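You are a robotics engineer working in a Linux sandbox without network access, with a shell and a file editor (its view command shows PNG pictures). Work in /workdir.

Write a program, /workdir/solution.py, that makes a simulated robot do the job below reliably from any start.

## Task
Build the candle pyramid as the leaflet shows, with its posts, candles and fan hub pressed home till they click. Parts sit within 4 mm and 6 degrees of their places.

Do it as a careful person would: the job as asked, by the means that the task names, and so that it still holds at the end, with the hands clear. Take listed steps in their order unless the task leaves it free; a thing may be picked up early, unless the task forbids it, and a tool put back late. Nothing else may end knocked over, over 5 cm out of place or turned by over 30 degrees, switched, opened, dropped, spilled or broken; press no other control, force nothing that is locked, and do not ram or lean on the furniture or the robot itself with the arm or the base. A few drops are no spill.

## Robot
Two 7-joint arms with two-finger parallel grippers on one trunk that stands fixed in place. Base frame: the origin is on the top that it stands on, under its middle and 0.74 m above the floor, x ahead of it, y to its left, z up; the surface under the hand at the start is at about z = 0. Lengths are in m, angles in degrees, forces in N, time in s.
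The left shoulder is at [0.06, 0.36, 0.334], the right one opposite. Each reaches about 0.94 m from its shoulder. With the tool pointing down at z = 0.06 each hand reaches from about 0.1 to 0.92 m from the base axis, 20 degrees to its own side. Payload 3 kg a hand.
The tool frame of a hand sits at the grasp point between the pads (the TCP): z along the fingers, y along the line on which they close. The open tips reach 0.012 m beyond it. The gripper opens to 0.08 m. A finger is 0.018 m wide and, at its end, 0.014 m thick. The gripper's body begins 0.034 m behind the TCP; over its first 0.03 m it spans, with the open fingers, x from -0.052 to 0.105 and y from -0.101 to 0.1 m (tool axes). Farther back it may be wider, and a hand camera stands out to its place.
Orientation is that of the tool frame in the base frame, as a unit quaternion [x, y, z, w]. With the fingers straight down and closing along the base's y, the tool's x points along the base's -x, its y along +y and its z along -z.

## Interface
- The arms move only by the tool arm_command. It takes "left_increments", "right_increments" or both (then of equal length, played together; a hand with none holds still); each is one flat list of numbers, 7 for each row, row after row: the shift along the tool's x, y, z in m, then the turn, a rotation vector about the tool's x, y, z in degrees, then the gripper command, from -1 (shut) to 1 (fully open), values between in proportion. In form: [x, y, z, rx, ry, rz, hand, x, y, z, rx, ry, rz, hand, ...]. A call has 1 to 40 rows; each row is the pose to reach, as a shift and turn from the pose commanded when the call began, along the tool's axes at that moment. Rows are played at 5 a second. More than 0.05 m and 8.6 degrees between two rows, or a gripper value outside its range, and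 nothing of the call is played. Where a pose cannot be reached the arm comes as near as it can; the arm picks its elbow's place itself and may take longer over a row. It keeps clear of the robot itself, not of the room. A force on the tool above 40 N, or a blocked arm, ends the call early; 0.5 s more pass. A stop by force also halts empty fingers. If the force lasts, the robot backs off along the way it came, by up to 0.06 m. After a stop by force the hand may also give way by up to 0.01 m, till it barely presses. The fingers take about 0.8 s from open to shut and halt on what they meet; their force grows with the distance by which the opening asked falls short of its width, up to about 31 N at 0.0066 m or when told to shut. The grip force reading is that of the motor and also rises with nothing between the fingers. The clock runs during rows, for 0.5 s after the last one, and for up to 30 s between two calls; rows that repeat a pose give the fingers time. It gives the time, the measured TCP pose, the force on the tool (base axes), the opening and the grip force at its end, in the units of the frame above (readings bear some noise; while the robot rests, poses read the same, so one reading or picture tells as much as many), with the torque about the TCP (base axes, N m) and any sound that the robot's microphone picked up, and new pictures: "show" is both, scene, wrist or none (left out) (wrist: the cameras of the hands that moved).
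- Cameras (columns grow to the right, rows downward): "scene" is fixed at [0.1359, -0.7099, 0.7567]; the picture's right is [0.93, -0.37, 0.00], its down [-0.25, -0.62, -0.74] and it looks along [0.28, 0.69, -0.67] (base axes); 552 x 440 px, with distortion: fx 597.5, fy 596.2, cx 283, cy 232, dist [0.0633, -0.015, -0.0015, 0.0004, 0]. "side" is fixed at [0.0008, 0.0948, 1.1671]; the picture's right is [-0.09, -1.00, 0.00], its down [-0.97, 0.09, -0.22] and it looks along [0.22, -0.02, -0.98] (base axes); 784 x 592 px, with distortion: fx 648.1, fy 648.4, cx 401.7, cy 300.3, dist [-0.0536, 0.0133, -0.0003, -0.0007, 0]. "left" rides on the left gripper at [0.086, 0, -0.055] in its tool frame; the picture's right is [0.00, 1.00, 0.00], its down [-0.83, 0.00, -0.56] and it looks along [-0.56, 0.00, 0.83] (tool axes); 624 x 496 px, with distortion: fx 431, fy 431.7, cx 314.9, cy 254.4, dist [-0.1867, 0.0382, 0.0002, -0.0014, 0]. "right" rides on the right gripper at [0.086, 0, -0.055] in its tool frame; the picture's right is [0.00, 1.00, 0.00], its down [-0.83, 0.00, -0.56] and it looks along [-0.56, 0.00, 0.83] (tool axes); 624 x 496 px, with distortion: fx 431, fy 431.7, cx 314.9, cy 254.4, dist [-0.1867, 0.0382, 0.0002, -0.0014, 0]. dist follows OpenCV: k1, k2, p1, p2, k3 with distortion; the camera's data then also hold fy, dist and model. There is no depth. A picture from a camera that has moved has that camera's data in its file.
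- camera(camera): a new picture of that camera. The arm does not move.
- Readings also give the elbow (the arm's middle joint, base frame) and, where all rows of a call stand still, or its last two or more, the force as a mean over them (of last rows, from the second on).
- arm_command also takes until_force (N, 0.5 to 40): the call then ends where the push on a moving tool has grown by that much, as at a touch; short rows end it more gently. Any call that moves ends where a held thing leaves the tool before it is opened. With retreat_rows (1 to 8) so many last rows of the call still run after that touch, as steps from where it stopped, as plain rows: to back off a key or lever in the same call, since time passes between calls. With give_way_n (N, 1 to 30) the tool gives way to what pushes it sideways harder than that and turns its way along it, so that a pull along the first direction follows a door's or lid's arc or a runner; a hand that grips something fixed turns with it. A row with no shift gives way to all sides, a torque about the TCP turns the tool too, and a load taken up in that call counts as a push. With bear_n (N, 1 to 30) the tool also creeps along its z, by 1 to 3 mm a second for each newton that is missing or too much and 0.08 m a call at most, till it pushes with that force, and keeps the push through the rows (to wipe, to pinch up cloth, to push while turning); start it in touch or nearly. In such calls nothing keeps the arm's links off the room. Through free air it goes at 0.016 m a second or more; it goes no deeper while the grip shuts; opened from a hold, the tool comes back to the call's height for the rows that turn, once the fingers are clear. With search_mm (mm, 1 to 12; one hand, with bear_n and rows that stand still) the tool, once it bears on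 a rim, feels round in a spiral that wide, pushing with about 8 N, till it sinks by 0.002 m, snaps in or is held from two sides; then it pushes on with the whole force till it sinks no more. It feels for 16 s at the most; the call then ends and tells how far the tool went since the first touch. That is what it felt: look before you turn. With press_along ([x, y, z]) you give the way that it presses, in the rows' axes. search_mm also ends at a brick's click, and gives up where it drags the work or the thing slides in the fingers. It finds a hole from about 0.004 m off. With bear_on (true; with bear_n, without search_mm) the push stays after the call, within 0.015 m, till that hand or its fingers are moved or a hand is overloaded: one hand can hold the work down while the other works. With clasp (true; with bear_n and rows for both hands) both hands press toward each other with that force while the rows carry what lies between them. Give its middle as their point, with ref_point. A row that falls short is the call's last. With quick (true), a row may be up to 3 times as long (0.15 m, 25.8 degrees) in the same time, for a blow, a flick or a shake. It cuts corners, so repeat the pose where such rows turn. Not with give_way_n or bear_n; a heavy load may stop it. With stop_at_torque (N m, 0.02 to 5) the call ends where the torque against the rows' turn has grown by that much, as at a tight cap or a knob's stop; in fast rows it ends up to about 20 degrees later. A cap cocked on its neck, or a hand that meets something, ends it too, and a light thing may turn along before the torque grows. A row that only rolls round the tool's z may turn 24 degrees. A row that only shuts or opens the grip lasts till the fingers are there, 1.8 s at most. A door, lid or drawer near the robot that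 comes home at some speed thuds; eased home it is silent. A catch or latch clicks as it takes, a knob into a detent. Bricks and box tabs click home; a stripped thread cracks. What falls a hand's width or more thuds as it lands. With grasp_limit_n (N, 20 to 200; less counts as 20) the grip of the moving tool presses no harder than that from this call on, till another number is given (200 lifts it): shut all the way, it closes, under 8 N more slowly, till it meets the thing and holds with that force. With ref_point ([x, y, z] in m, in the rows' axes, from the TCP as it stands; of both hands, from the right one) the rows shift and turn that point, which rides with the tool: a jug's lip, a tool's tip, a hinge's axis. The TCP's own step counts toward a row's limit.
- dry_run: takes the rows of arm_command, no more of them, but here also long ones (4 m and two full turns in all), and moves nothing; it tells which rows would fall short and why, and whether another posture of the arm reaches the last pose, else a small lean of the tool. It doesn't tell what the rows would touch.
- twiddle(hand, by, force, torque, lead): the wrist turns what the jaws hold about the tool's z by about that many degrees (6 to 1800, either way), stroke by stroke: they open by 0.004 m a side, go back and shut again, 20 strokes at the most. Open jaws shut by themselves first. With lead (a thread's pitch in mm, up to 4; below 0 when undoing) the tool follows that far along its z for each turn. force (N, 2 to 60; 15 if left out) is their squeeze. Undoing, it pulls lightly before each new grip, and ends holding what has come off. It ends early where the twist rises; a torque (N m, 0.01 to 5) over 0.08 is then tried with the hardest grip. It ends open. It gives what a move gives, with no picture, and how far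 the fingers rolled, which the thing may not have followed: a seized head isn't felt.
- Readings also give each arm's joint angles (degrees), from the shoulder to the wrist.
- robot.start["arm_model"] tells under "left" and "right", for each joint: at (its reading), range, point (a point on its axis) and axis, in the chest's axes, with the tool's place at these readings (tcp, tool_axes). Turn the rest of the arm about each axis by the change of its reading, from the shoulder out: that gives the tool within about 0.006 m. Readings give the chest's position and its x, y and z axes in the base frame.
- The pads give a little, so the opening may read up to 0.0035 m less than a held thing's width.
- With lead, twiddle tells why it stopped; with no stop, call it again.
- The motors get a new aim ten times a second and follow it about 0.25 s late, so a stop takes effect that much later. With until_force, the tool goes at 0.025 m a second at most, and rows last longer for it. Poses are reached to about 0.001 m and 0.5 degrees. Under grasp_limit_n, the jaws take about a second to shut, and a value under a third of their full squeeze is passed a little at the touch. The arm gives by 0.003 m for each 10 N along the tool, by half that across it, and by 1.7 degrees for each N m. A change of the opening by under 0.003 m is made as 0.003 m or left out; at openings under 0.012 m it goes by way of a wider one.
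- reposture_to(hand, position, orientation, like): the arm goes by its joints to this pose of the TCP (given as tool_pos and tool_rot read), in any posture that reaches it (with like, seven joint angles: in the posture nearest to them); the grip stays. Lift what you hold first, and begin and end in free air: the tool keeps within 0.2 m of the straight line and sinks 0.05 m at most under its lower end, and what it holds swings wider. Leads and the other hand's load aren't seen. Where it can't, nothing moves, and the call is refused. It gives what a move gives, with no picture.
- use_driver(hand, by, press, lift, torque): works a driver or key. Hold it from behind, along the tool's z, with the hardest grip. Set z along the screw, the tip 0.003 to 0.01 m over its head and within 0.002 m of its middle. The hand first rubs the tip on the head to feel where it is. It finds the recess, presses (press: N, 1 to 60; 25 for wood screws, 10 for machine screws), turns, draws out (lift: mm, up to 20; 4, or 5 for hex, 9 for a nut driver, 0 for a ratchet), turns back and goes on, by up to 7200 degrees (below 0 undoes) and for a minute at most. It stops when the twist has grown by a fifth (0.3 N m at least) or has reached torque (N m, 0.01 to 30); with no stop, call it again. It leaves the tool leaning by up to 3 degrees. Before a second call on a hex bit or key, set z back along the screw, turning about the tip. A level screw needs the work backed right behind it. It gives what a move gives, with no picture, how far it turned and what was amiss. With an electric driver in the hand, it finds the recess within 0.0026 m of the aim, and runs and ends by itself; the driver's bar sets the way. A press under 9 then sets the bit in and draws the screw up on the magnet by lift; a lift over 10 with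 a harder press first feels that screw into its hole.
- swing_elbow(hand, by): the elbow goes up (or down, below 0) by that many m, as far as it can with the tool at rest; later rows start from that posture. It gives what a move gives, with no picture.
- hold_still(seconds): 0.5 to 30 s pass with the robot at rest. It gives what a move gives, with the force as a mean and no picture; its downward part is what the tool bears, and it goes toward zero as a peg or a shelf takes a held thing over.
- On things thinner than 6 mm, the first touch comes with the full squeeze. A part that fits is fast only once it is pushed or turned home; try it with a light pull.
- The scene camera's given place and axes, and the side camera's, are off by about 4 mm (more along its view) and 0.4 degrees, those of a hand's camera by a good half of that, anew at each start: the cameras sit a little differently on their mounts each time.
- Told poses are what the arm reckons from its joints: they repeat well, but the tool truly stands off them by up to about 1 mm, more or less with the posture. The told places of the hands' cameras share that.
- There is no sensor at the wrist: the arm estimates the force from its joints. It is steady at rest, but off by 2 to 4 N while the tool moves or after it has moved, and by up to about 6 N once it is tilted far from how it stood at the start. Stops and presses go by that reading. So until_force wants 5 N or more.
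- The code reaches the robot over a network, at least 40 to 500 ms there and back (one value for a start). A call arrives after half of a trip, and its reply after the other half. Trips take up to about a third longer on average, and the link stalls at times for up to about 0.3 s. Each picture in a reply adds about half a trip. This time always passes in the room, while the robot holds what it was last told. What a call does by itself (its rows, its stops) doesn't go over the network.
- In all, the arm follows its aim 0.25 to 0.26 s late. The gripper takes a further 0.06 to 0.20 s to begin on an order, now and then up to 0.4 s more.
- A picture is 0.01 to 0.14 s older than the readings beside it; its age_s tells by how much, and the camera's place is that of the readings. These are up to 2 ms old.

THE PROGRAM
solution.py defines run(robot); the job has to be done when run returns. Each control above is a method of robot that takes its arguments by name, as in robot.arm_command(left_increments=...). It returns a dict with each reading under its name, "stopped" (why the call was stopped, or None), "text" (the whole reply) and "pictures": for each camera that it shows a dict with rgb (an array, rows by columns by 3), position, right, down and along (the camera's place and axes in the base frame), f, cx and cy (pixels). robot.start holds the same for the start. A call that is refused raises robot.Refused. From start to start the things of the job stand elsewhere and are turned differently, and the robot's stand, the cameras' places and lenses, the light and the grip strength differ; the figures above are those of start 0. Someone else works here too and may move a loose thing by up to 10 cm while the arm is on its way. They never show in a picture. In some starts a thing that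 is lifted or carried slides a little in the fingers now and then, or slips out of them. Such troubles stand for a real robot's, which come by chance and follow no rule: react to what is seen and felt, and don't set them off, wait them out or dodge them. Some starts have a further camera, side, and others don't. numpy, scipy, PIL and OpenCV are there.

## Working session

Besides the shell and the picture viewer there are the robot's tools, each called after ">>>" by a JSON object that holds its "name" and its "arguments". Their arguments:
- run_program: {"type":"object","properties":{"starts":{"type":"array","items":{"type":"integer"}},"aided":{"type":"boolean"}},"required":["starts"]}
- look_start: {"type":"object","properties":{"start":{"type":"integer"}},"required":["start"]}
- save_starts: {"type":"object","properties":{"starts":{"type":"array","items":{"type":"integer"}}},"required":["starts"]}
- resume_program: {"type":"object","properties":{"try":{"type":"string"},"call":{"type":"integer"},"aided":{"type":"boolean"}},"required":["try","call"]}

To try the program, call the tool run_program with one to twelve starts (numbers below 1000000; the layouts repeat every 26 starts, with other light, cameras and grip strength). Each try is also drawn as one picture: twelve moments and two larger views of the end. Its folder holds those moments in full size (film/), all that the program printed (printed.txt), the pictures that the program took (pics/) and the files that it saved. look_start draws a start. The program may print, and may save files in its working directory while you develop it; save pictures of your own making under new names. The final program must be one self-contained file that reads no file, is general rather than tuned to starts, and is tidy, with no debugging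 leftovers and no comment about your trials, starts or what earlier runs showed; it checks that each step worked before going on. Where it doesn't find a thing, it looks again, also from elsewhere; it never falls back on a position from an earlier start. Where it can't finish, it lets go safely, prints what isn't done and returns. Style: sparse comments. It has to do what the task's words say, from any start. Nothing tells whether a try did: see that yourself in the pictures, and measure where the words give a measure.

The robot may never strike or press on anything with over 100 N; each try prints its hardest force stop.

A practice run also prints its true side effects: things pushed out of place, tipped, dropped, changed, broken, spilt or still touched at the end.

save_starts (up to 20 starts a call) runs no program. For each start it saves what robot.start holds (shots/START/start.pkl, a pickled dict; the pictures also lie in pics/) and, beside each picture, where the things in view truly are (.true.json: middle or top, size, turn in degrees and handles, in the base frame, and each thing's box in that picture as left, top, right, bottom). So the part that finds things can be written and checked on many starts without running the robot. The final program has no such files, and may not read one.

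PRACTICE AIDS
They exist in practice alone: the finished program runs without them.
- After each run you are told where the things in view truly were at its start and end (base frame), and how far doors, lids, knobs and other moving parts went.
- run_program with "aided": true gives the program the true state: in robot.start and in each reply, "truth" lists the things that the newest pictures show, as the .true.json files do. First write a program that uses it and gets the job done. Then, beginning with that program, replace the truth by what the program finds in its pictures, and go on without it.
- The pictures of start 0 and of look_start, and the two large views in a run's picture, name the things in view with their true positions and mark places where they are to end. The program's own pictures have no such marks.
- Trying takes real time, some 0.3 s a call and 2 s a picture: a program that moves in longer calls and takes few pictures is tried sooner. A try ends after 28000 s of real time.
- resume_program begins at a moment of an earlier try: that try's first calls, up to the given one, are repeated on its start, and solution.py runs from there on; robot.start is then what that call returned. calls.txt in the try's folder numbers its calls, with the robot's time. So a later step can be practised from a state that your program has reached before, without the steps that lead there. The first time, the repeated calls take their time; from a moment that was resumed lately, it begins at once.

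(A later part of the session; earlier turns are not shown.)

View /workdir/v/m_side0.png

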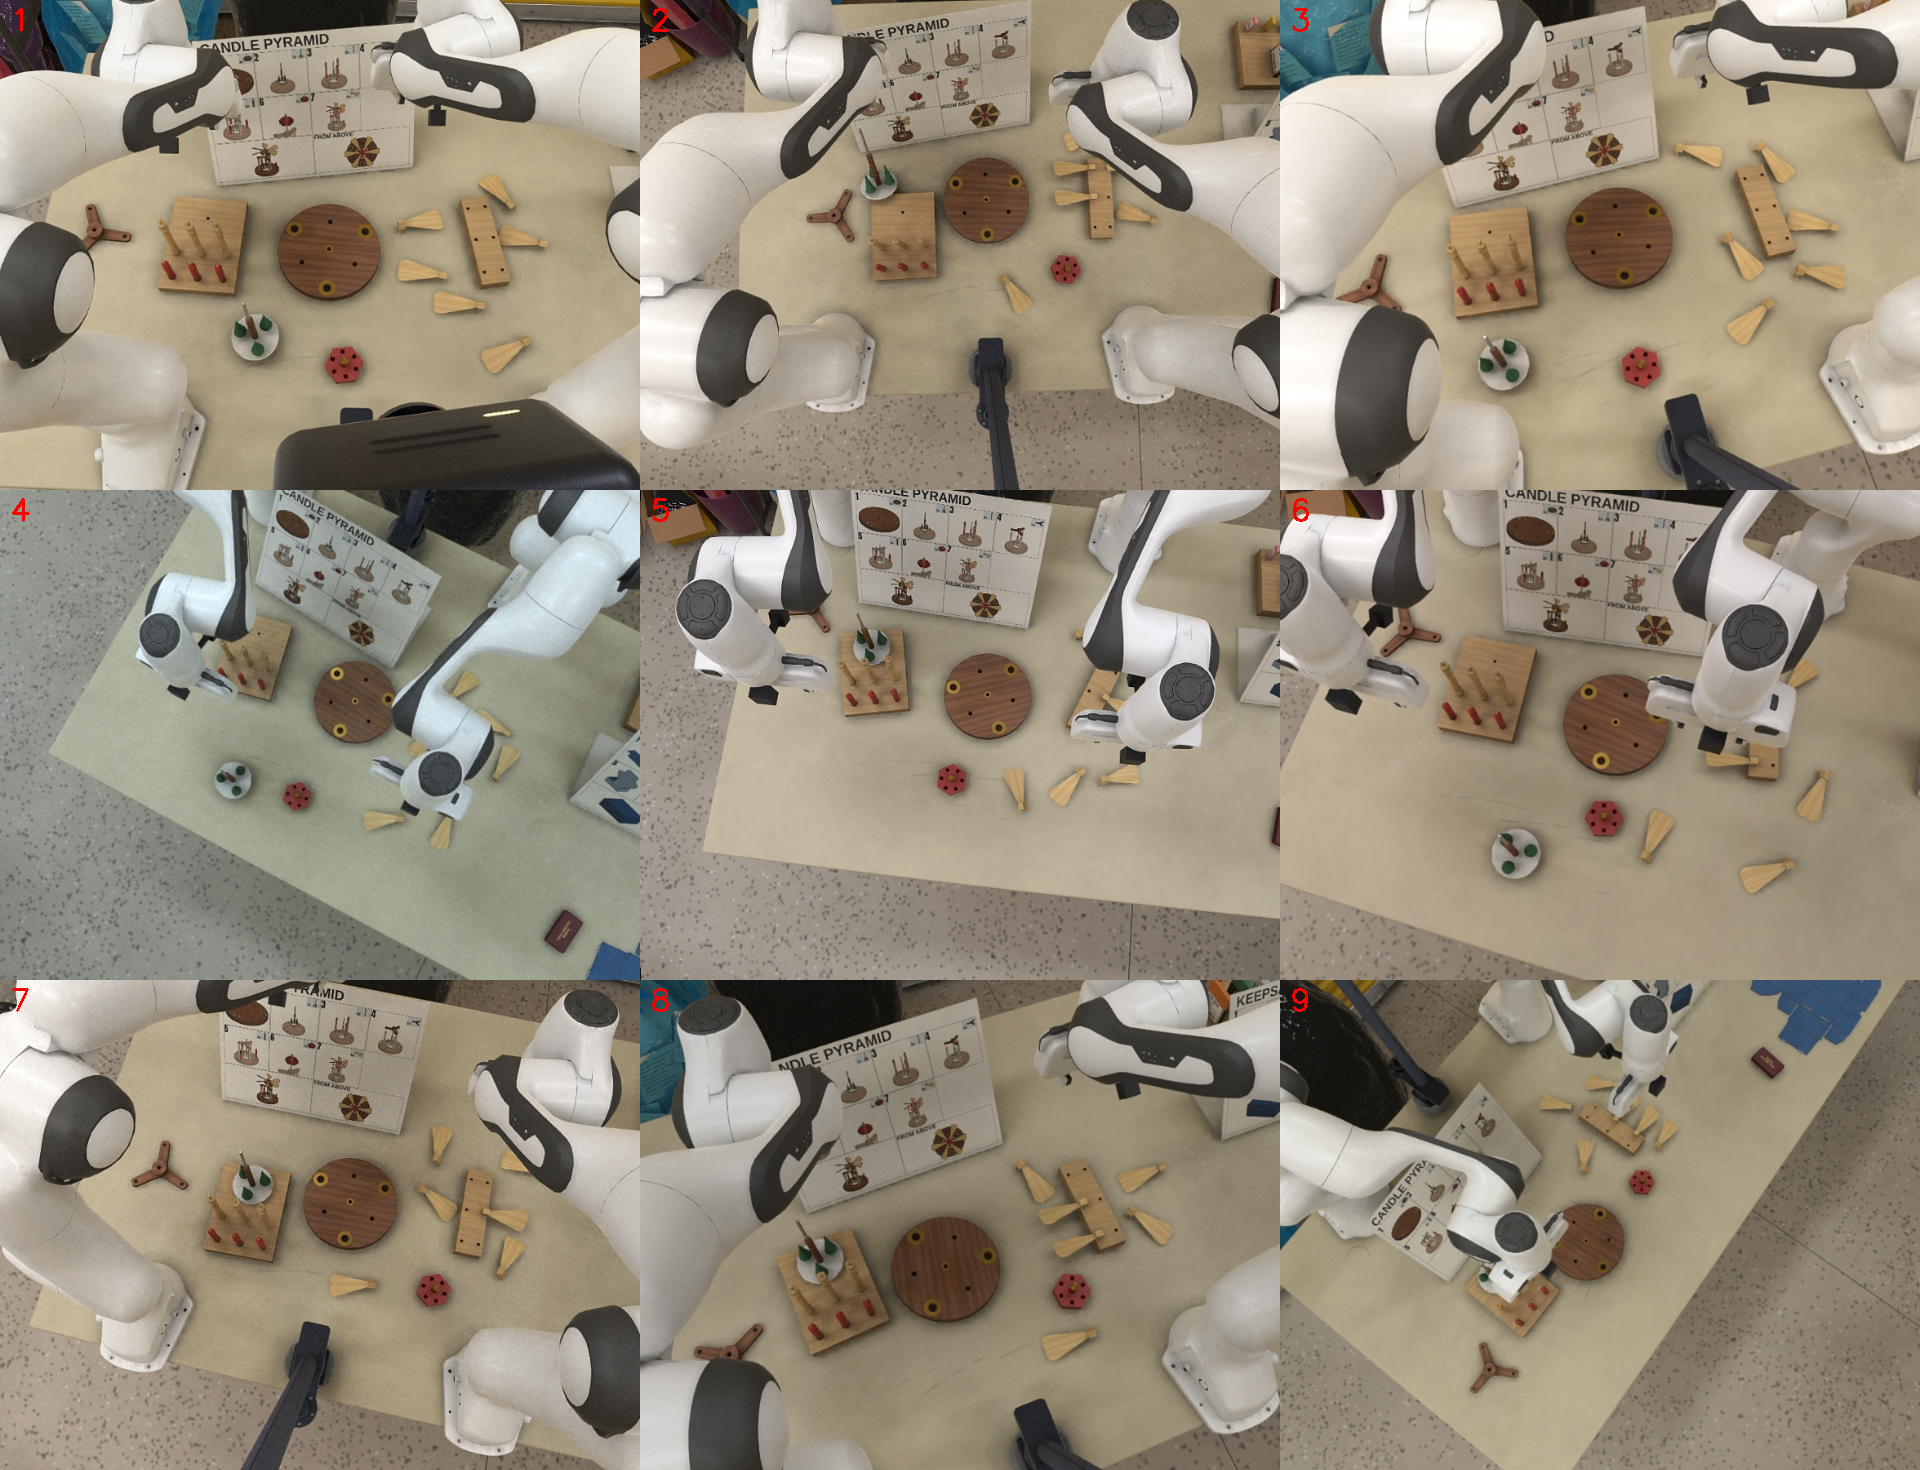

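>>> {"name": "save_starts", "arguments": {"starts": [20,21,22,23,24,25,26,27,28,52]}}

```text
shots/20: start.pkl, pics/000_scene.true.json, pics/000_right.true.json, pics/000_left.true.json, pics/000_side.true.json
shots/21: start.pkl, pics/000_scene.true.json, pics/000_right.true.json, pics/000_left.true.json, pics/000_side.true.json
shots/22: start.pkl, pics/000_scene.true.json, pics/000_right.true.json, pics/000_left.true.json, pics/000_side.true.json
shots/23: start.pkl, pics/000_scene.true.json, pics/000_right.true.json, pics/000_left.true.json, pics/000_side.true.json
shots/24: start.pkl, pics/000_scene.true.json, pics/000_right.true.json, pics/000_left.true.json, pics/000_side.true.json
shots/25: start.pkl, pics/000_scene.true.json, pics/000_right.true.json, pics/000_left.true.json, pics/000_side.true.json
shots/26: start.pkl, pics/000_scene.true.json, pics/000_right.true.json, pics/000_left.true.json, pics/000_side.true.json
shots/27: start.pkl, pics/000_scene.true.json, pics/000_right.true.json, pics/000_left.true.json, pics/000_side.true.json
shots/28: start.pkl, pics/000_scene.true.json, pics/000_right.true.json, pics/000_left.true.json, pics/000_side.true.json
shots/52: start.pkl, pics/000_scene.true.json, pics/000_right.true.json, pics/000_left.true.json, pics/000_side.true.json
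```

```bash
cd /workdir && cat > summ.py <<'E'
import json,pickle,glob,sys
def things(s):
    seen={}
    for f in glob.glob(f'shots/{s}/pics/*.true.json'):
        for t in json.load(open(f))['things']:
            seen[(t['name'],tuple(t['centre']))]=t
    return [seen[k] for k in sorted(seen)]
if __name__=='__main__':
  for s in list(range(29))+[52]:
    d=pickle.load(open(f'shots/{s}/start.pkl','rb'))
    T=things(s)
    f=lambda n:[t for t in T if t['name']==n]
    c=lambda t:'%d,%d'%(t['centre'][0]*100,t['centre'][1]*100)
    o=f"{s} {'S' if 'side' in d['pictures'] else '-'} B{' '.join(c(t)+'/%d'%t['yaw'] for t in f('pyramid base'))} T{' '.join(c(t)+',%d/%d'%(t['centre'][2]*1000,t['tilt']) for t in f('tree turntable'))} Br{' '.join(c(t)+'/%d'%t['tilt'] for t in f('three-armed bridge'))} H{' '.join(c(t)+'/%d'%t['tilt'] for t in f('fan hub'))} P{c(f('turned post')[1])}/{[t['tilt'] for t in f('turned post')+f('candle') if t['tilt']]} V"+' '.join(c(t)+('' if t['tilt']==32 else '(%d/%d)'%(t['centre'][2]*1000,t['tilt'])) for t in f('fan vane'))
    print(o,[t['name'] for t in T if t['name'] not in('pyramid base','tree turntable','three-armed bridge','fan hub','turned post','candle','fan vane')], len(T))
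E
python3 summ.py
```

```text
0 S B37,10/-88 T13,9,100/0 Br41,52/0 H25,-8/0 P34,32/[] V16,-5 22,-26 35,-7 47,-31 47,-22 54,-7 [] 16
1 S B39,5/-91 T21,18,100/0 Br44,53/0 H16,2/0 P37,30/[] V20,-28 29,-20 35,-13 43,-33 46,-13 54,-30 [] 16
2 S B38,0/-90 T46,25,90/27 Br35,37/0 H22,-18/0 P28,19/[] V16,-6 34,-36 38,-21(30/2) 45,-21(30/2) 46,-34(20/29) 54,-24 [] 16
3 S B40,1/-97 T21,26,100/0 Br42,48/0 H15,3/0 P38,25/[] V18,-18 23,-33 30,-20 33,-36 48,-33 54,-19 [] 16
4 S B44,7/90 T75,-9,100/0 Br53,-40/0 H71,5/0 P48,-20/[] V29,29 34,40 41,47 45,26 62,40 66,26 [] 16
5 S B48,5/114 T40,-23,104/0 Br31,-41/0 H68,0/0 P47,-21/[] V31,29 37,45 47,35(30/2) 63,37 66,25 69,14 [] 16
6 S B44,5/86 T73,-5,100/0 Br38,-42/0 H63,8/0 P47,-20/[] V25,38 32,26(30/2) 46,28(30/2) 47,45 63,18 64,39 [] 16
7 S B34,0/-86 T33,20,104/0 Br34,42/0 H20,-21/0 P25,20/[] V17,-5 30,-36 38,-33(30/2) 39,-19 52,-37 52,-17 [] 16
8 S B36,3/-6 T45,25,104/0 Br35,46/0 H23,-16/0 P37,24/[] V15,-12 31,-36 31,-21(30/2) 38,-21(30/2) 41,-40 47,-19 [] 16
9 S B59,-7/-170 T46,-28,104/0 Br58,-47/0 H62,14/0 P54,-28/[] V29,19 36,32 45,11 46,28(30/2) 53,28(30/2) 59,29 [] 16
10 S B34,0/-89 T47,24,90/27 Br30,48/0 H15,-22/0 P26,25/[] V14,2 26,-39 27,-26(21/20) 38,-17 51,-42 54,-22 [] 16
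11 S B39,1/-2 T43,22,104/0 Br25,41/0 H17,-25/0 P35,23/[] V16,-4 27,-41 38,-17 43,-37(30/2) 50,-17 55,-35 [] 16
12 S B28,48/92 T33,68,104/0 Br58,92/0 H28,32/0 P25,69/[] V21,19 28,12 36,17(30/2) 49,25(9/150) 52,11 55,23 [] 16
13 S B36,11/-173 T37,36,104/0 Br50,54/0 H18,-24/0 P29,34/[] V19,-7 30,-32 42,-18 46,-6(30/2) 54,-26 60,-10 [] 16
14 S B34,1/-90 T15,19,100/0 Br35,46/0 H17,-15/0 P36,21/[] V24,-32 37,-34(30/2) 40,-16 44,-34(30/2) 52,-40 54,-21 [] 16
15 S B52,2/-13 T48,-21,104/0 Br55,-40/0 H45,41/0 P56,-21/[] V31,31 31,44 39,26(30/2) 49,21 56,46 64,34 [] 16
16 S B36,0/-94 T37,38,90/27 Br30,47/0 H10,-8/0 P24,24/[] V22,-32 24,-18 33,-33 45,-19 48,-42 54,-25 [] 16
17 S B35,0/-89 T34,21,104/0 Br55,39/0 H12,0/0 P27,24/[] V20,-24 29,-34 30,-21 39,-16 51,-39 54,-24 [] 16
18 S B49,-5/90 T51,-38,90/27 Br40,-47/0 H69,-8/0 P63,-26/[] V32,28 34,11 43,32 50,11 62,27 64,11 [] 16
19 S B31,0/4 T28,20,104/0 Br25,39/0 H14,-18/0 P20,20/[] V11,0 19,-42 30,-44 43,-19 48,-41 50,-26 [] 16
20 S B38,-8/82 T48,26,100/0 Br33,29/0 H45,-25/0 P35,12/[] V15,-17 20,-42 28,-30(30/2) 30,-42(30/2) 45,-52 54,-37 [] 16
21 S B38,2/-85 T18,22,100/0 Br36,44/0 H11,-12/0 P34,22/[] V20,-31 28,-35 31,-21(30/2) 38,-21(30/2) 51,-36 52,-17 [] 16
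22 S B48,5/85 T61,-12,100/0 Br68,-28/0 H31,26/0 P46,-16/[] V33,37 42,25 45,44 53,40(30/2) 63,3 64,36 [] 16
23 S B38,0/-92 T39,25,104/0 Br45,44/0 H15,10/0 P31,30/[] V14,-16 17,-25 26,-37(20/24) 37,-16 45,-41 52,-17 [] 16
24 S B36,10/-90 T18,24,100/0 Br46,60/0 H18,6/0 P37,30/[] V18,-12 22,-27 31,-22(30/2) 46,-31 48,-7 54,-19 [] 16
25 S B51,6/87 T47,-15,104/0 Br41,-37/0 H79,12/0 P55,-16/[] V31,34 36,46 41,28(30/2) 54,48 66,31 69,5 [] 16
26 S B37,10/-88 T13,9,100/0 Br41,52/0 H25,-8/0 P34,32/[] V16,-5 22,-26 35,-7 47,-31 47,-22 54,-7 [] 16
27 S B39,5/-91 T21,18,100/0 Br44,53/0 H16,2/0 P37,30/[] V20,-28 29,-20 35,-13 43,-33 46,-13 54,-30 [] 16
28 S B38,0/-90 T46,25,90/27 Br35,37/0 H22,-18/0 P28,19/[] V16,-6 34,-36 38,-21(30/2) 45,-21(30/2) 46,-34(20/29) 54,-24 [] 16
52 S B37,10/-88 T13,9,100/0 Br41,52/0 H25,-8/0 P34,32/[] V16,-5 22,-26 35,-7 47,-31 47,-22 54,-7 [] 16
```

```bash
cd /workdir && python3 -c "
import pickle,cv2,numpy as np
ims=[]
for s,cam in [(10,'side'),(12,'side'),(12,'scene'),(15,'side'),(16,'side'),(18,'side'),(20,'side'),(22,'side'),(23,'side')]:
        d=pickle.load(open(f'shots/{s}/start.pkl','rb'))
        im=cv2.resize(d['pictures'][cam]['rgb'][:,:,::-1],(640,490))
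        cv2.putText(im,str(s),(10,30),0,1,(0,0,255),2)
        ims.append(im)
cv2.imwrite(f'v/m.png',np.vstack([np.hstack(ims[i*3:i*3+3]) for i in range(3)]))
d=pickle.load(open('shots/12/start.pkl','rb'));print(d['text']);print(d['arm_model']['left']['point'][0],d['arm_model']['right']['point'][0])
import summ
for t in summ.things(12): print(t)
"
```

```text
t: 0.0
left_tool_pos: [0.0689, 0.7795, 0.3532]
left_tool_rot: [0.0, 1.0, 0.0, 0.0]
left_force: [0.0, 0.0, 0.0]
left_wrist_torque: [0.0, 0.0, 0.0]
left_gripper_width: 0.08
left_grasp_force: 0.1
left_joint angles: [-89.4, -23.2, 0.6, 139.6, 0.2, 63.6, -89.0]
left_elbow: [0.0599, 0.311, 0.6569]
right_tool_pos: [0.5644, 0.0877, 0.3093]
right_tool_rot: [-0.001, 1.0, 0.0, 0.0]
right_force: [0.0, 0.0, 0.0]
right_wrist_torque: [0.0, 0.0, 0.0]
right_gripper_width: 0.08
right_grasp_force: 0.1
right_joint angles: [37.4, 23.4, 5.1, 89.8, -2.2, 66.9, 42.8]
right_elbow: [0.215, -0.2322, 0.591]
chest position: [-0.0001, 0.0, 0.334]
chest axes: [[1.0, 0.0, 0.0], [0.0, 1.0, 0.0], [0.0, 0.0, 1.0]]
[0.06, 0.36, 0.0] [0.06, -0.36, 0.0]
{'name': 'candle', 'centre': [0.198, 0.646, 0.049], 'size': [0.014, 0.014, 0.078], 'yaw': -93.0, 'tilt': 0, 'foot_top_z': [0.01, 0.088], 'box': [163, 208, 192, 253]}
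{'name': 'candle', 'centre': [0.201, 0.696, 0.049], 'size': [0.014, 0.014, 0.078], 'yaw': -93.0, 'tilt': 0, 'foot_top_z': [0.01, 0.088], 'box': [216, 210, 240, 255]}
{'name': 'candle', 'centre': [0.204, 0.746, 0.049], 'size': [0.014, 0.014, 0.078], 'yaw': -93.0, 'tilt': 0, 'foot_top_z': [0.01, 0.088], 'box': [270, 211, 289, 258]}
{'name': 'fan hub', 'centre': [0.284, 0.326, 0.027], 'size': [0.062, 0.072, 0.054], 'yaw': -107.0, 'tilt': 0, 'foot_top_z': [0.0, 0.054], 'box': [-29, 247, -3, 297]}
{'name': 'fan vane', 'centre': [0.214, 0.191, 0.008], 'size': [0.097, 0.042, 0.033], 'yaw': -69.0, 'tilt': 32, 'foot_top_z': [-0.026, 0.041]}
{'name': 'fan vane', 'centre': [0.288, 0.123, 0.008], 'size': [0.097, 0.042, 0.033], 'yaw': -94.0, 'tilt': 32, 'foot_top_z': [-0.026, 0.041]}
{'name': 'fan vane', 'centre': [0.363, 0.176, 0.03], 'size': [0.097, 0.042, 0.033], 'yaw': -88.0, 'tilt': 2, 'foot_top_z': [0.012, 0.049]}
{'name': 'fan vane', 'centre': [0.49, 0.255, 0.009], 'size': [0.097, 0.042, 0.033], 'yaw': 96.0, 'tilt': 150, 'foot_top_z': [-0.02, 0.038], 'box': [-25, 358, 23, 383]}
{'name': 'fan vane', 'centre': [0.521, 0.118, 0.008], 'size': [0.097, 0.042, 0.033], 'yaw': -39.0, 'tilt': 32, 'foot_top_z': [-0.026, 0.041]}
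{'name': 'fan vane', 'centre': [0.55, 0.234, 0.008], 'size': [0.097, 0.042, 0.033], 'yaw': 84.0, 'tilt': 32, 'foot_top_z': [-0.026, 0.041], 'box': [-23, 383, 27, 406]}
{'name': 'pyramid base', 'centre': [0.29, 0.489, 0.011], 'size': [0.204, 0.204, 0.022], 'yaw': 92.0, 'tilt': 0, 'foot_top_z': [0.0, 0.022], 'box': [0, 199, 161, 344]}
{'name': 'three-armed bridge', 'centre': [0.584, 0.927, 0.011], 'size': [0.129, 0.113, 0.022], 'yaw': -6.0, 'tilt': 0, 'foot_top_z': [0.0, 0.022], 'box': [366, 390, 441, 442]}
{'name': 'tree turntable', 'centre': [0.331, 0.688, 0.104], 'size': [0.088, 0.088, 0.2], 'yaw': -73.0, 'tilt': 0, 'foot_top_z': [0.004, 0.204], 'box': [201, 284, 271, 450]}
{'name': 'turned post', 'centre': [0.248, 0.643, 0.085], 'size': [0.015, 0.015, 0.149], 'yaw': -93.0, 'tilt': 0, 'foot_top_z': [0.01, 0.159], 'box': [148, 247, 198, 348]}
{'name': 'turned post', 'centre': [0.251, 0.693, 0.085], 'size': [0.015, 0.015, 0.149], 'yaw': -93.0, 'tilt': 0, 'foot_top_z': [0.01, 0.159], 'box': [204, 249, 243, 350]}
{'name': 'turned post', 'centre': [0.254, 0.743, 0.085], 'size': [0.015, 0.015, 0.149], 'yaw': -93.0, 'tilt': 0, 'foot_top_z': [0.01, 0.159], 'box': [262, 252, 288, 353]}
```

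View /workdir/v/m.png

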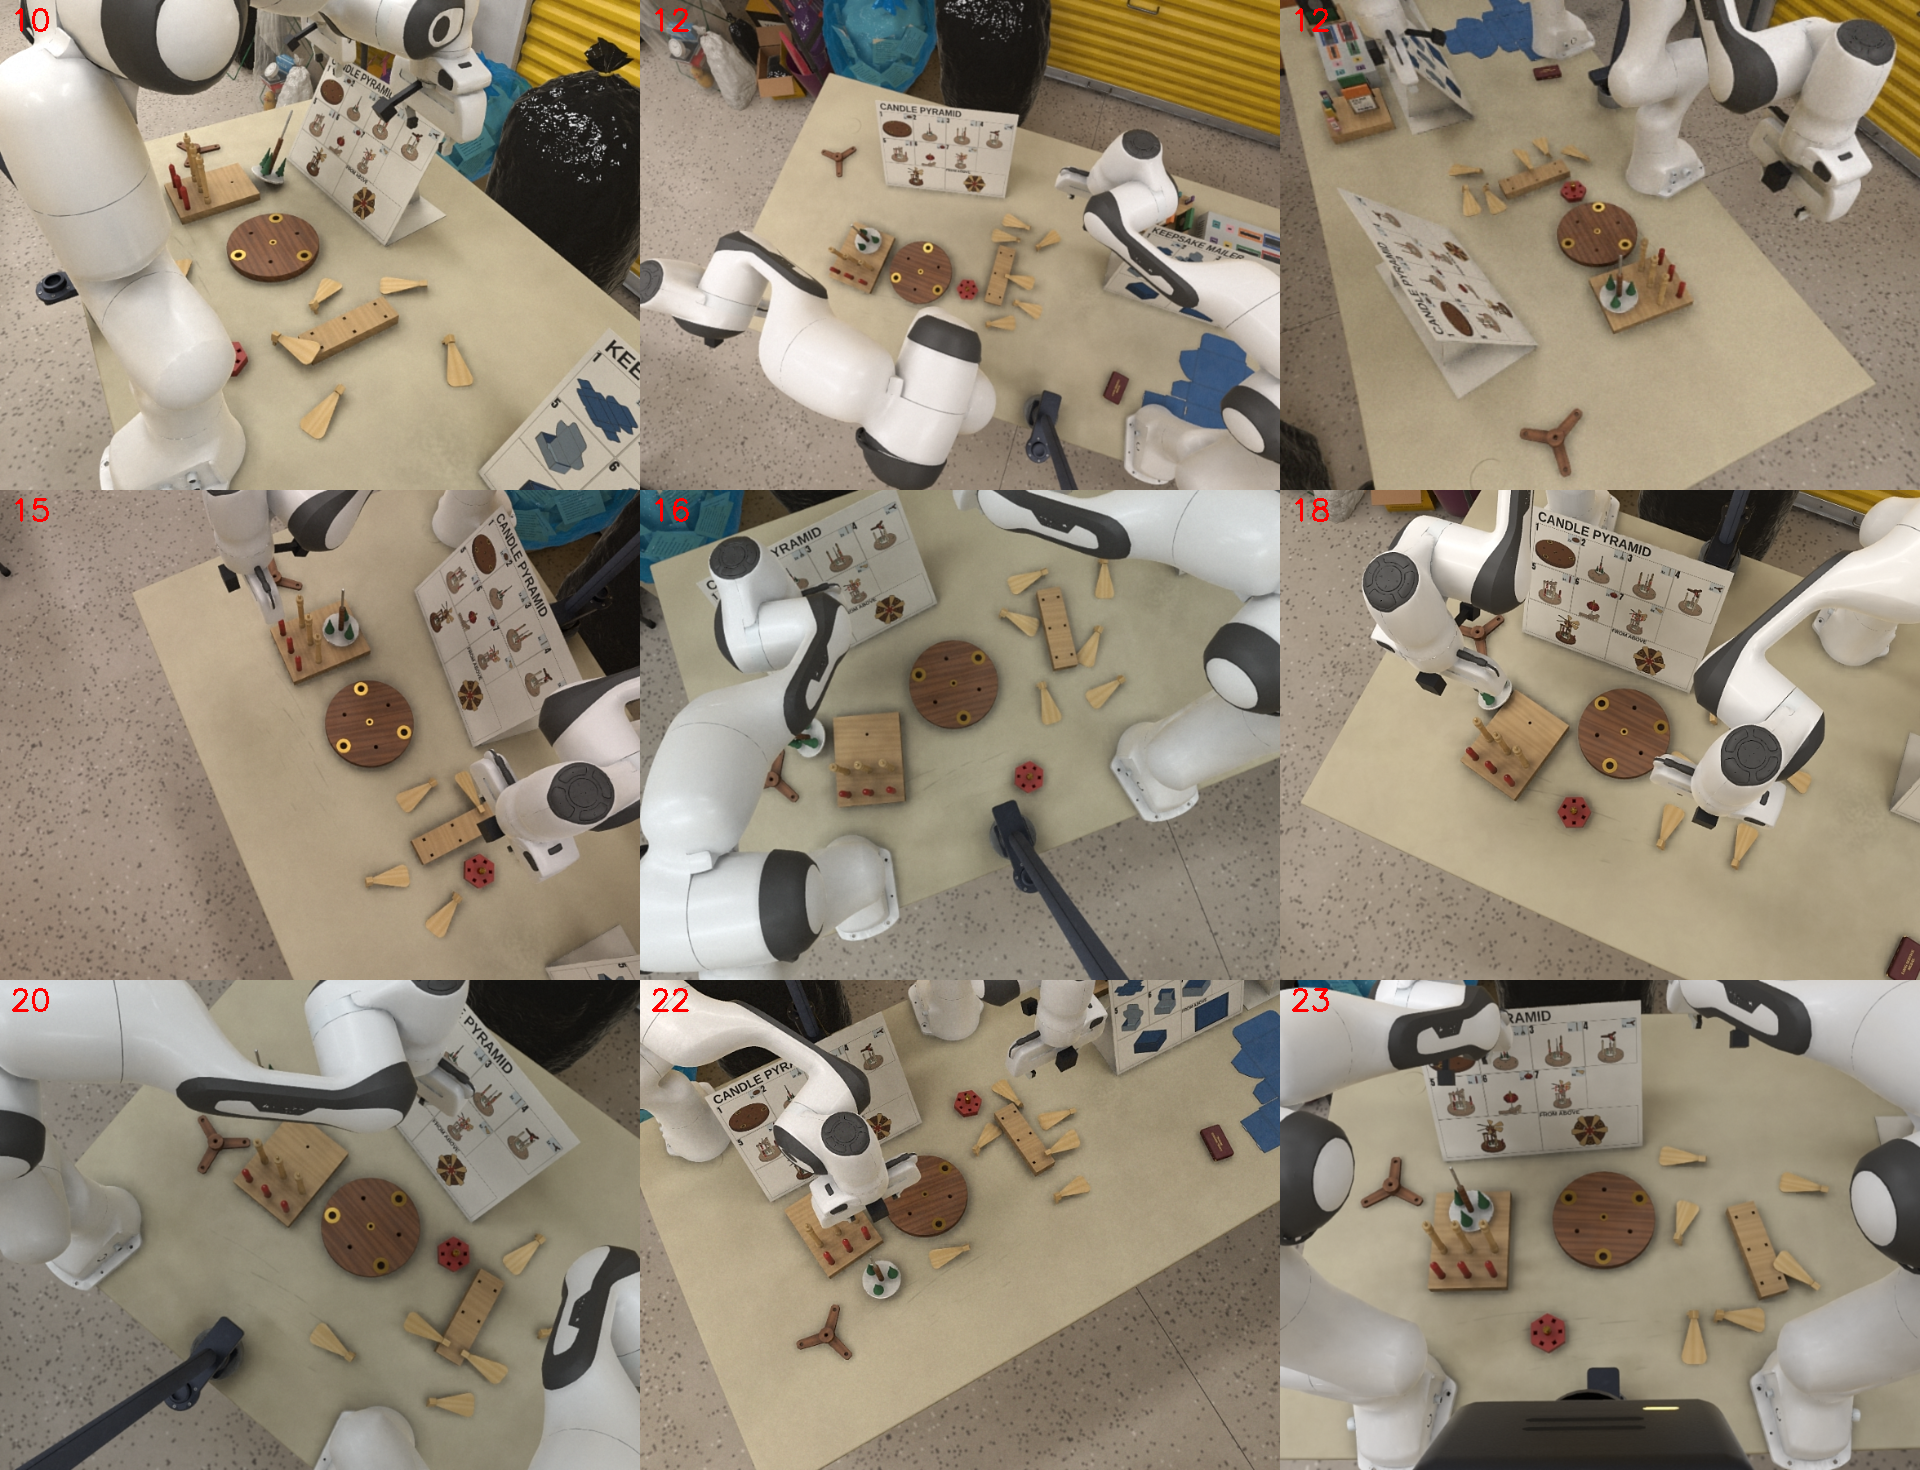

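```bash
mkdir -p /workdir/dev && cd /workdir && cat > dev/xlib.py <<'E'
import numpy as np, cv2, pickle, time
from scipy.spatial.transform import Rotation as Rot

def unit(v):
    v=np.asarray(v,float); return v/np.linalg.norm(v)
def Rz(deg): return Rot.from_euler('z',deg,degrees=True).as_matrix()
DOWN=np.diag([-1.,1,-1])
def down(yaw=0): return Rz(yaw)@DOWN
CAM_P=np.array([0.086,0,-0.055]); 
CAM_R=np.array([[0,1,0],[-0.8268,0,-0.5625],[-0.5625,0,0.8268]]).T
def cam_pose(eye,target,right):
    a=unit(np.array(target)-np.array(eye)); r=unit(np.array(right)-a*np.dot(right,a)); d=np.cross(a,r)
    R=np.array([r,d,a]).T@CAM_R.T
    R=Rot.from_matrix(R).as_matrix()
    return np.array(eye)-R@CAM_P,R
class X:
    def __init__(s,robot):
        s.r=robot; s.last=robot.start; s.g={'left':1,'right':1}; s.n=0
    def pose(s,h): return np.array(s.last[h+'_tool_pos']),Rot.from_quat(s.last[h+'_tool_rot']).as_matrix()
    def rows(s,h,p,R=None,step=0.04,turn=7.5,g=None):
        p0,R0=s.pose(h)
        if R is None: R=R0
        d=R0.T@(np.array(p)-p0); w=Rot.from_matrix(R0.T@R).as_rotvec(degrees=True)
        n=int(max(1,np.ceil(np.linalg.norm(d)/step),np.ceil(np.linalg.norm(w)/turn)))
        if g is not None: s.g[h]=g
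        return [list(d*i/n)+list(w*i/n)+[s.g[h]] for i in range(1,n+1)]
    def cmd(s,h,rows,**k):
        s.last=s.r.arm_command(**{h+'_increments':[float(x) for r in rows for x in r]},**k)
        if s.last['stopped']: print('STOPPED',s.last['stopped'])
        return s.last
    def move(s,h,p,R=None,step=0.04,g=None,hold=0,**k):
        for _ in range(5):
            rows=s.rows(h,p,R,step=step,g=g); rows+=rows[-1:]*hold
            s.cmd(h,rows[:40],**k)
            if len(rows)<=40 or s.last['stopped']: break
        return s.last
    def grip(s,h,g,n=1,**k):
        s.g[h]=g
        return s.cmd(h,[[0]*6+[g]]*n,**k)
    def shot(s,h,name):
        r=s.r.camera(camera=h); p=dict(r['pictures'][h]); 
        p['reading']={k:v for k,v in r.items() if k!='pictures'}; p['last']={k:v for k,v in s.last.items() if k!='pictures'}
        pickle.dump(p,open(name+'.pkl','wb')); return p
    def say(s,h,tag=''):
        L=s.last
        print(tag,'t',L['t'],L[h+'_tool_pos'],L[h+'_tool_rot'],'F',L[h+'_force'],'T',L[h+'_wrist_torque'],'w',L[h+'_gripper_width'],L[h+'_grasp_force'],L[h+'_joint angles'])
E
cat > dev/e1.py <<'E'
def run(robot):
    x=X(robot)
    print([a for a in dir(robot) if not a.startswith('_')])
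    h='left'
    n=np.array([-0.85,-0.1,0.52])
    k=0
    for tgt in [(0.66,0.36,0.24),(0.68,0.26,0.24),(0.69,0.16,0.24),(0.70,0.08,0.24),(0.62,0.36,0.14),(0.63,0.26,0.14),(0.64,0.16,0.14),(0.58,0.31,0.06),(0.60,0.11,0.06)]:
        if k==0: x.move('right',(0.35,-0.35,0.35),down(0))
        tgt=np.array(tgt)
        p,R=cam_pose(tgt+n*0.19,tgt,(-0.1,1,0))
        p[2]=max(p[2],0.2)
        p,R=cam_pose(tgt+unit([-0.7,-0.1,0.7])*0.2,tgt,(-0.1,1,0))
        x.move(h,p+[0,0,0.03],R); x.say(h)
        if k==0: print(x.last['text']); print(x.last.keys())
        r=x.shot(h,f'leaf{k}'); 
        if k==0: print(r['reading'])
        k+=1
E
cat dev/xlib.py dev/e1.py > solution.py
```

```text
(no output)
```

```bash
cd /workdir && cat > dev/tri.py <<'E'
import numpy as np,cv2,pickle
def K(p): return np.array([[p['f'],0,p['cx']],[0,p['fy'],p['cy']],[0,0,1]])
def ray(p,uv):
    n=cv2.undistortPointsIter(np.array(uv,float).reshape(-1,1,2),K(p),np.array(p['dist'],float),None,None,(3,50,1e-9)).reshape(-1,2)
    d=n[:,:1]*p['right']+n[:,1:]*p['down']+p['along']
    return d/np.linalg.norm(d,axis=1,keepdims=True)
def onz(p,uv,z):
    d=ray(p,uv); return p['position']+d*((z-p['position'][2])/d[:,2:])
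def tri(obs):
    A=np.zeros((3,3));b=np.zeros(3)
    for p,uv in obs:
        d=ray(p,uv)[0];M=np.eye(3)-np.outer(d,d);A+=M;b+=M@p['position']
    return np.linalg.solve(A,b)
def proj(p,P):
    q=(np.asarray(P,float).reshape(-1,3)-p['position'])@np.array([p['right'],p['down'],p['along']]).T
    return cv2.projectPoints(q,np.zeros(3),np.zeros(3),K(p),np.array(p['dist'],float))[0].reshape(-1,2)
E
cd dev; python3 -c "
from tri import *
P=pickle.load(open('../shots/0/start.pkl','rb'))['pictures']
print(tri([(P['side'],(222,180)),(P['left'],(311,36))]))
print(tri([(P['side'],(436,131)),(P['right'],(320,102)),(P['scene'],(375,240))]))
print(tri([(P['scene'],(322,7)),(P['left'],(351,405))]))
"
```

```text
[0.52531117 0.39318222 0.01776393]
[ 0.59115941 -0.02612356  0.00976657]
[0.67576164 0.4169261  0.26063572]
```

```bash
cd /workdir && cat > dev/e1.py <<'E'
def run(robot):
    x=X(robot)
    print([a for a in dir(robot) if not a.startswith('_')])
    h='left'
    o=np.array([0.525,0.393,0.012]); u=np.array([0.066,-0.419,0]); v=np.array([0.15,0.024,0.248])
    x.move('right',(0.35,-0.38,0.35),down(0))
    x.move(h,(0.5,0.39,0.36))
    k=0
    for a,b in [(0.25,0.75),(0.7,0.75),(0.62,0.45),(0.25,0.45),(0.25,0.15),(0.75,0.15)]:
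        tgt=o+a*u+b*v
        p,R=cam_pose(tgt+unit([-0.7,-0.11,0.7 if b>0.3 else 1.5])*(0.19 if b>0.3 else 0.21),tgt,(-0.155,1,0))
        x.move(h,p,R,until_force=15); x.say(h)
        if k==0: print(x.last['text']); print(x.last.keys())
        r=x.shot(h,f'leaf{k}'); 
        if k==0: print(r['reading'])
        k+=1
E
cat dev/xlib.py dev/e1.py > solution.py
```

```text
(no output)
```

>>> {"name": "run_program", "arguments": {"starts": [0]}}

```text
start 0: the program ran to its end; ended at 43 s after 14 calls; force stops 0; side effects: none; picture: runs/003_start0/film.png
truly, at the start (base frame, m): pyramid base middle [0.377, 0.103, 0.011], turned -88.0 degrees; tree turntable middle [0.13, 0.09, 0.1], turned -61.0 degrees; three-armed bridge middle [0.418, 0.522, 0.011], turned 29.0 degrees; fan vane middle [0.165, -0.053, 0.008], turned 82.0 degrees; fan vane middle [0.358, -0.075, 0.008], turned -129.0 degrees; fan vane middle [0.478, -0.222, 0.008], turned 15.0 degrees; fan vane middle [0.228, -0.268, 0.008], turned 174.0 degrees; fan vane middle [0.549, -0.072, 0.008], turned -23.0 degrees; fan vane middle [0.473, -0.31, 0.008], turned 36.0 degrees; turned post middle [0.341, 0.376, 0.085], turned -87.0 degrees; turned post middle [0.344, 0.326, 0.085], turned -87.0 degrees; turned post middle [0.347, 0.276, 0.085], turned -87.0 degrees; candle middle [0.291, 0.373, 0.049], turned -87.0 degrees; candle middle [0.294, 0.323, 0.049], turned -87.0 degrees; candle middle [0.297, 0.273, 0.049], turned -87.0 degrees; fan hub middle [0.254, -0.081, 0.027], turned -69.0 degrees
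truly, at the end (base frame, m): pyramid base middle [0.377, 0.103, 0.011], turned -88.0 degrees; tree turntable middle [0.13, 0.09, 0.1], turned -61.0 degrees; three-armed bridge middle [0.418, 0.522, 0.011], turned 29.0 degrees; fan vane middle [0.165, -0.053, 0.008], turned 82.0 degrees; fan vane middle [0.358, -0.075, 0.008], turned -129.0 degrees; fan vane middle [0.478, -0.222, 0.008], turned 15.0 degrees; fan vane middle [0.228, -0.268, 0.008], turned 174.0 degrees; fan vane middle [0.549, -0.072, 0.008], turned -23.0 degrees; fan vane middle [0.473, -0.31, 0.008], turned 36.0 degrees; turned post middle [0.341, 0.376, 0.085], turned -87.0 degrees; turned post middle [0.344, 0.326, 0.085], turned -87.0 degrees; turned post middle [0.347, 0.276, 0.085], turned -87.0 degrees; candle middle [0.291, 0.373, 0.049], turned -87.0 degrees; candle middle [0.294, 0.323, 0.049], turned -87.0 degrees; candle middle [0.297, 0.273, 0.049], turned -87.0 degrees; fan hub middle [0.254, -0.081, 0.027], turned -69.0 degrees
['Refused', 'start']
 t 11.5 [0.6138, 0.2996, 0.2941] [-0.076, 0.993, 0.01, 0.093] F [2.6, -1.0, 1.7] T [0.18, 0.47, 0.32] w 0.0801 0.1 [-0.6, -0.6, 7.4, 128.2, -4.5, 42.2, 18.6]
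t: 11.5
left_tool_pos: [0.6138, 0.2996, 0.2941]
left_tool_rot: [-0.076, 0.993, 0.01, 0.093]
left_force: [2.6, -1.0, 1.7]
left_wrist_torque: [0.18, 0.47, 0.32]
left_gripper_width: 0.0801
left_grasp_force: 0.1
left_joint angles: [-0.6, -0.6, 7.4, 128.2, -4.5, 42.2, 18.6]
left_elbow: [0.1379, 0.35, 0.6509]
right_tool_pos: [0.3509, -0.3796, 0.3507]
right_tool_rot: [-0.002, 1.0, 0.0, 0.0]
right_force: [0.5, 1.7, 0.3]
right_wrist_torque: [-0.23, 0.03, -0.01]
right_gripper_width: 0.0801
right_grasp_force: 0.0
right_joint angles: [11.2, -50.8, -12.9, 157.8, -10.5, 72.5, 5.9]
right_elbow: [-0.127, -0.4159, 0.596]
left joints allow a turn about the tool's z of: [220.0, -100.0]
chest position: [0.0001, 0.0001, 0.3342]
chest axes: [[1.0, 0.0, 0.0], [0.0, 1.0, 0.0], [0.0, 0.0, 1.0]]
dict_keys(['stopped', 'text', 't', 'left_tool_pos', 'left_tool_rot', 'left_force', 'left_wrist_torque', 'left_gripper_width', 'left_grasp_force', 'left_joint angles', 'left_elbow', 'right_tool_pos', 'right_tool_rot', 'right_force', 'right_wrist_torque', 'right_gripper_width', 'right_grasp_force', 'right_joint angles', 'right_elbow', "left joints allow a turn about the tool's z of", 'chest position', 'chest axes', 'pictures'])
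{'stopped': None, 'text': 'taken', 'taken': ''}
 t 19.7 [0.6447, 0.1113, 0.2943] [-0.076, 0.992, 0.008, 0.097] F [2.2, 1.8, 0.1] T [-0.26, 0.48, 0.04] w 0.0801 0.1 [10.7, 12.8, 14.4, 110.6, -12.5, 48.2, 40.8]
 t 24.2 [0.5936, 0.138, 0.2198] [-0.076, 0.992, 0.008, 0.097] F [3.4, -0.3, 1.3] T [-0.11, 0.61, 0.01] w 0.0801 0.1 [10.1, 9.9, 13.4, 126.8, -14.4, 34.8, 43.1]
 t 31.1 [0.5688, 0.2924, 0.2193] [-0.08, 0.992, 0.007, 0.098] F [3.7, -0.1, 0.9] T [-0.02, 0.52, 0.03] w 0.0801 0.0 [0.9, -0.3, 7.0, 140.9, -6.6, 28.8, 22.6]
 t 33.8 [0.5502, 0.29, 0.1712] [-0.077, 0.994, -0.007, -0.078] F [3.4, -0.7, 1.1] T [-0.07, 0.45, 0.1] w 0.0801 0.1 [0.2, 9.1, 7.3, 131.6, 2.0, 47.9, 14.9]
 t 43.0 [0.5842, 0.0802, 0.1709] [-0.077, 0.994, -0.007, -0.077] F [2.1, 1.0, 1.7] T [-0.17, 0.22, 0.15] w 0.0801 0.0 [14.2, 23.4, 13.6, 111.1, -0.1, 53.2, 35.9]
```

```bash
cd /workdir; ls runs/003_start0 runs/003_start0/pics; python3 -c "
import pickle,cv2,numpy as np
ims=[pickle.load(open(f'runs/003_start0/leaf{k}.pkl','rb'))['rgb'][::-1,::-1,::-1] for k in range(6)]
cv2.imwrite('v/m.png',np.vstack([np.hstack(ims[:3]),np.hstack(ims[3:])]))"
```

```text
runs/003_start0:
calls.txt
film
film.png
leaf0.pkl
leaf1.pkl
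leaf2.pkl
leaf3.pkl
leaf4.pkl
leaf5.pkl
pics
printed.txt
solution.py

runs/003_start0/pics:
000_left.json
000_left.png
000_right.json
000_right.png
000_scene.json
000_scene.png
000_side.json
000_side.png
005_left.json
005_left.png
008_left.json
008_left.png
010_left.json
010_left.png
013_left.json
013_left.png
015_left.json
015_left.png
018_left.json
018_left.png
```

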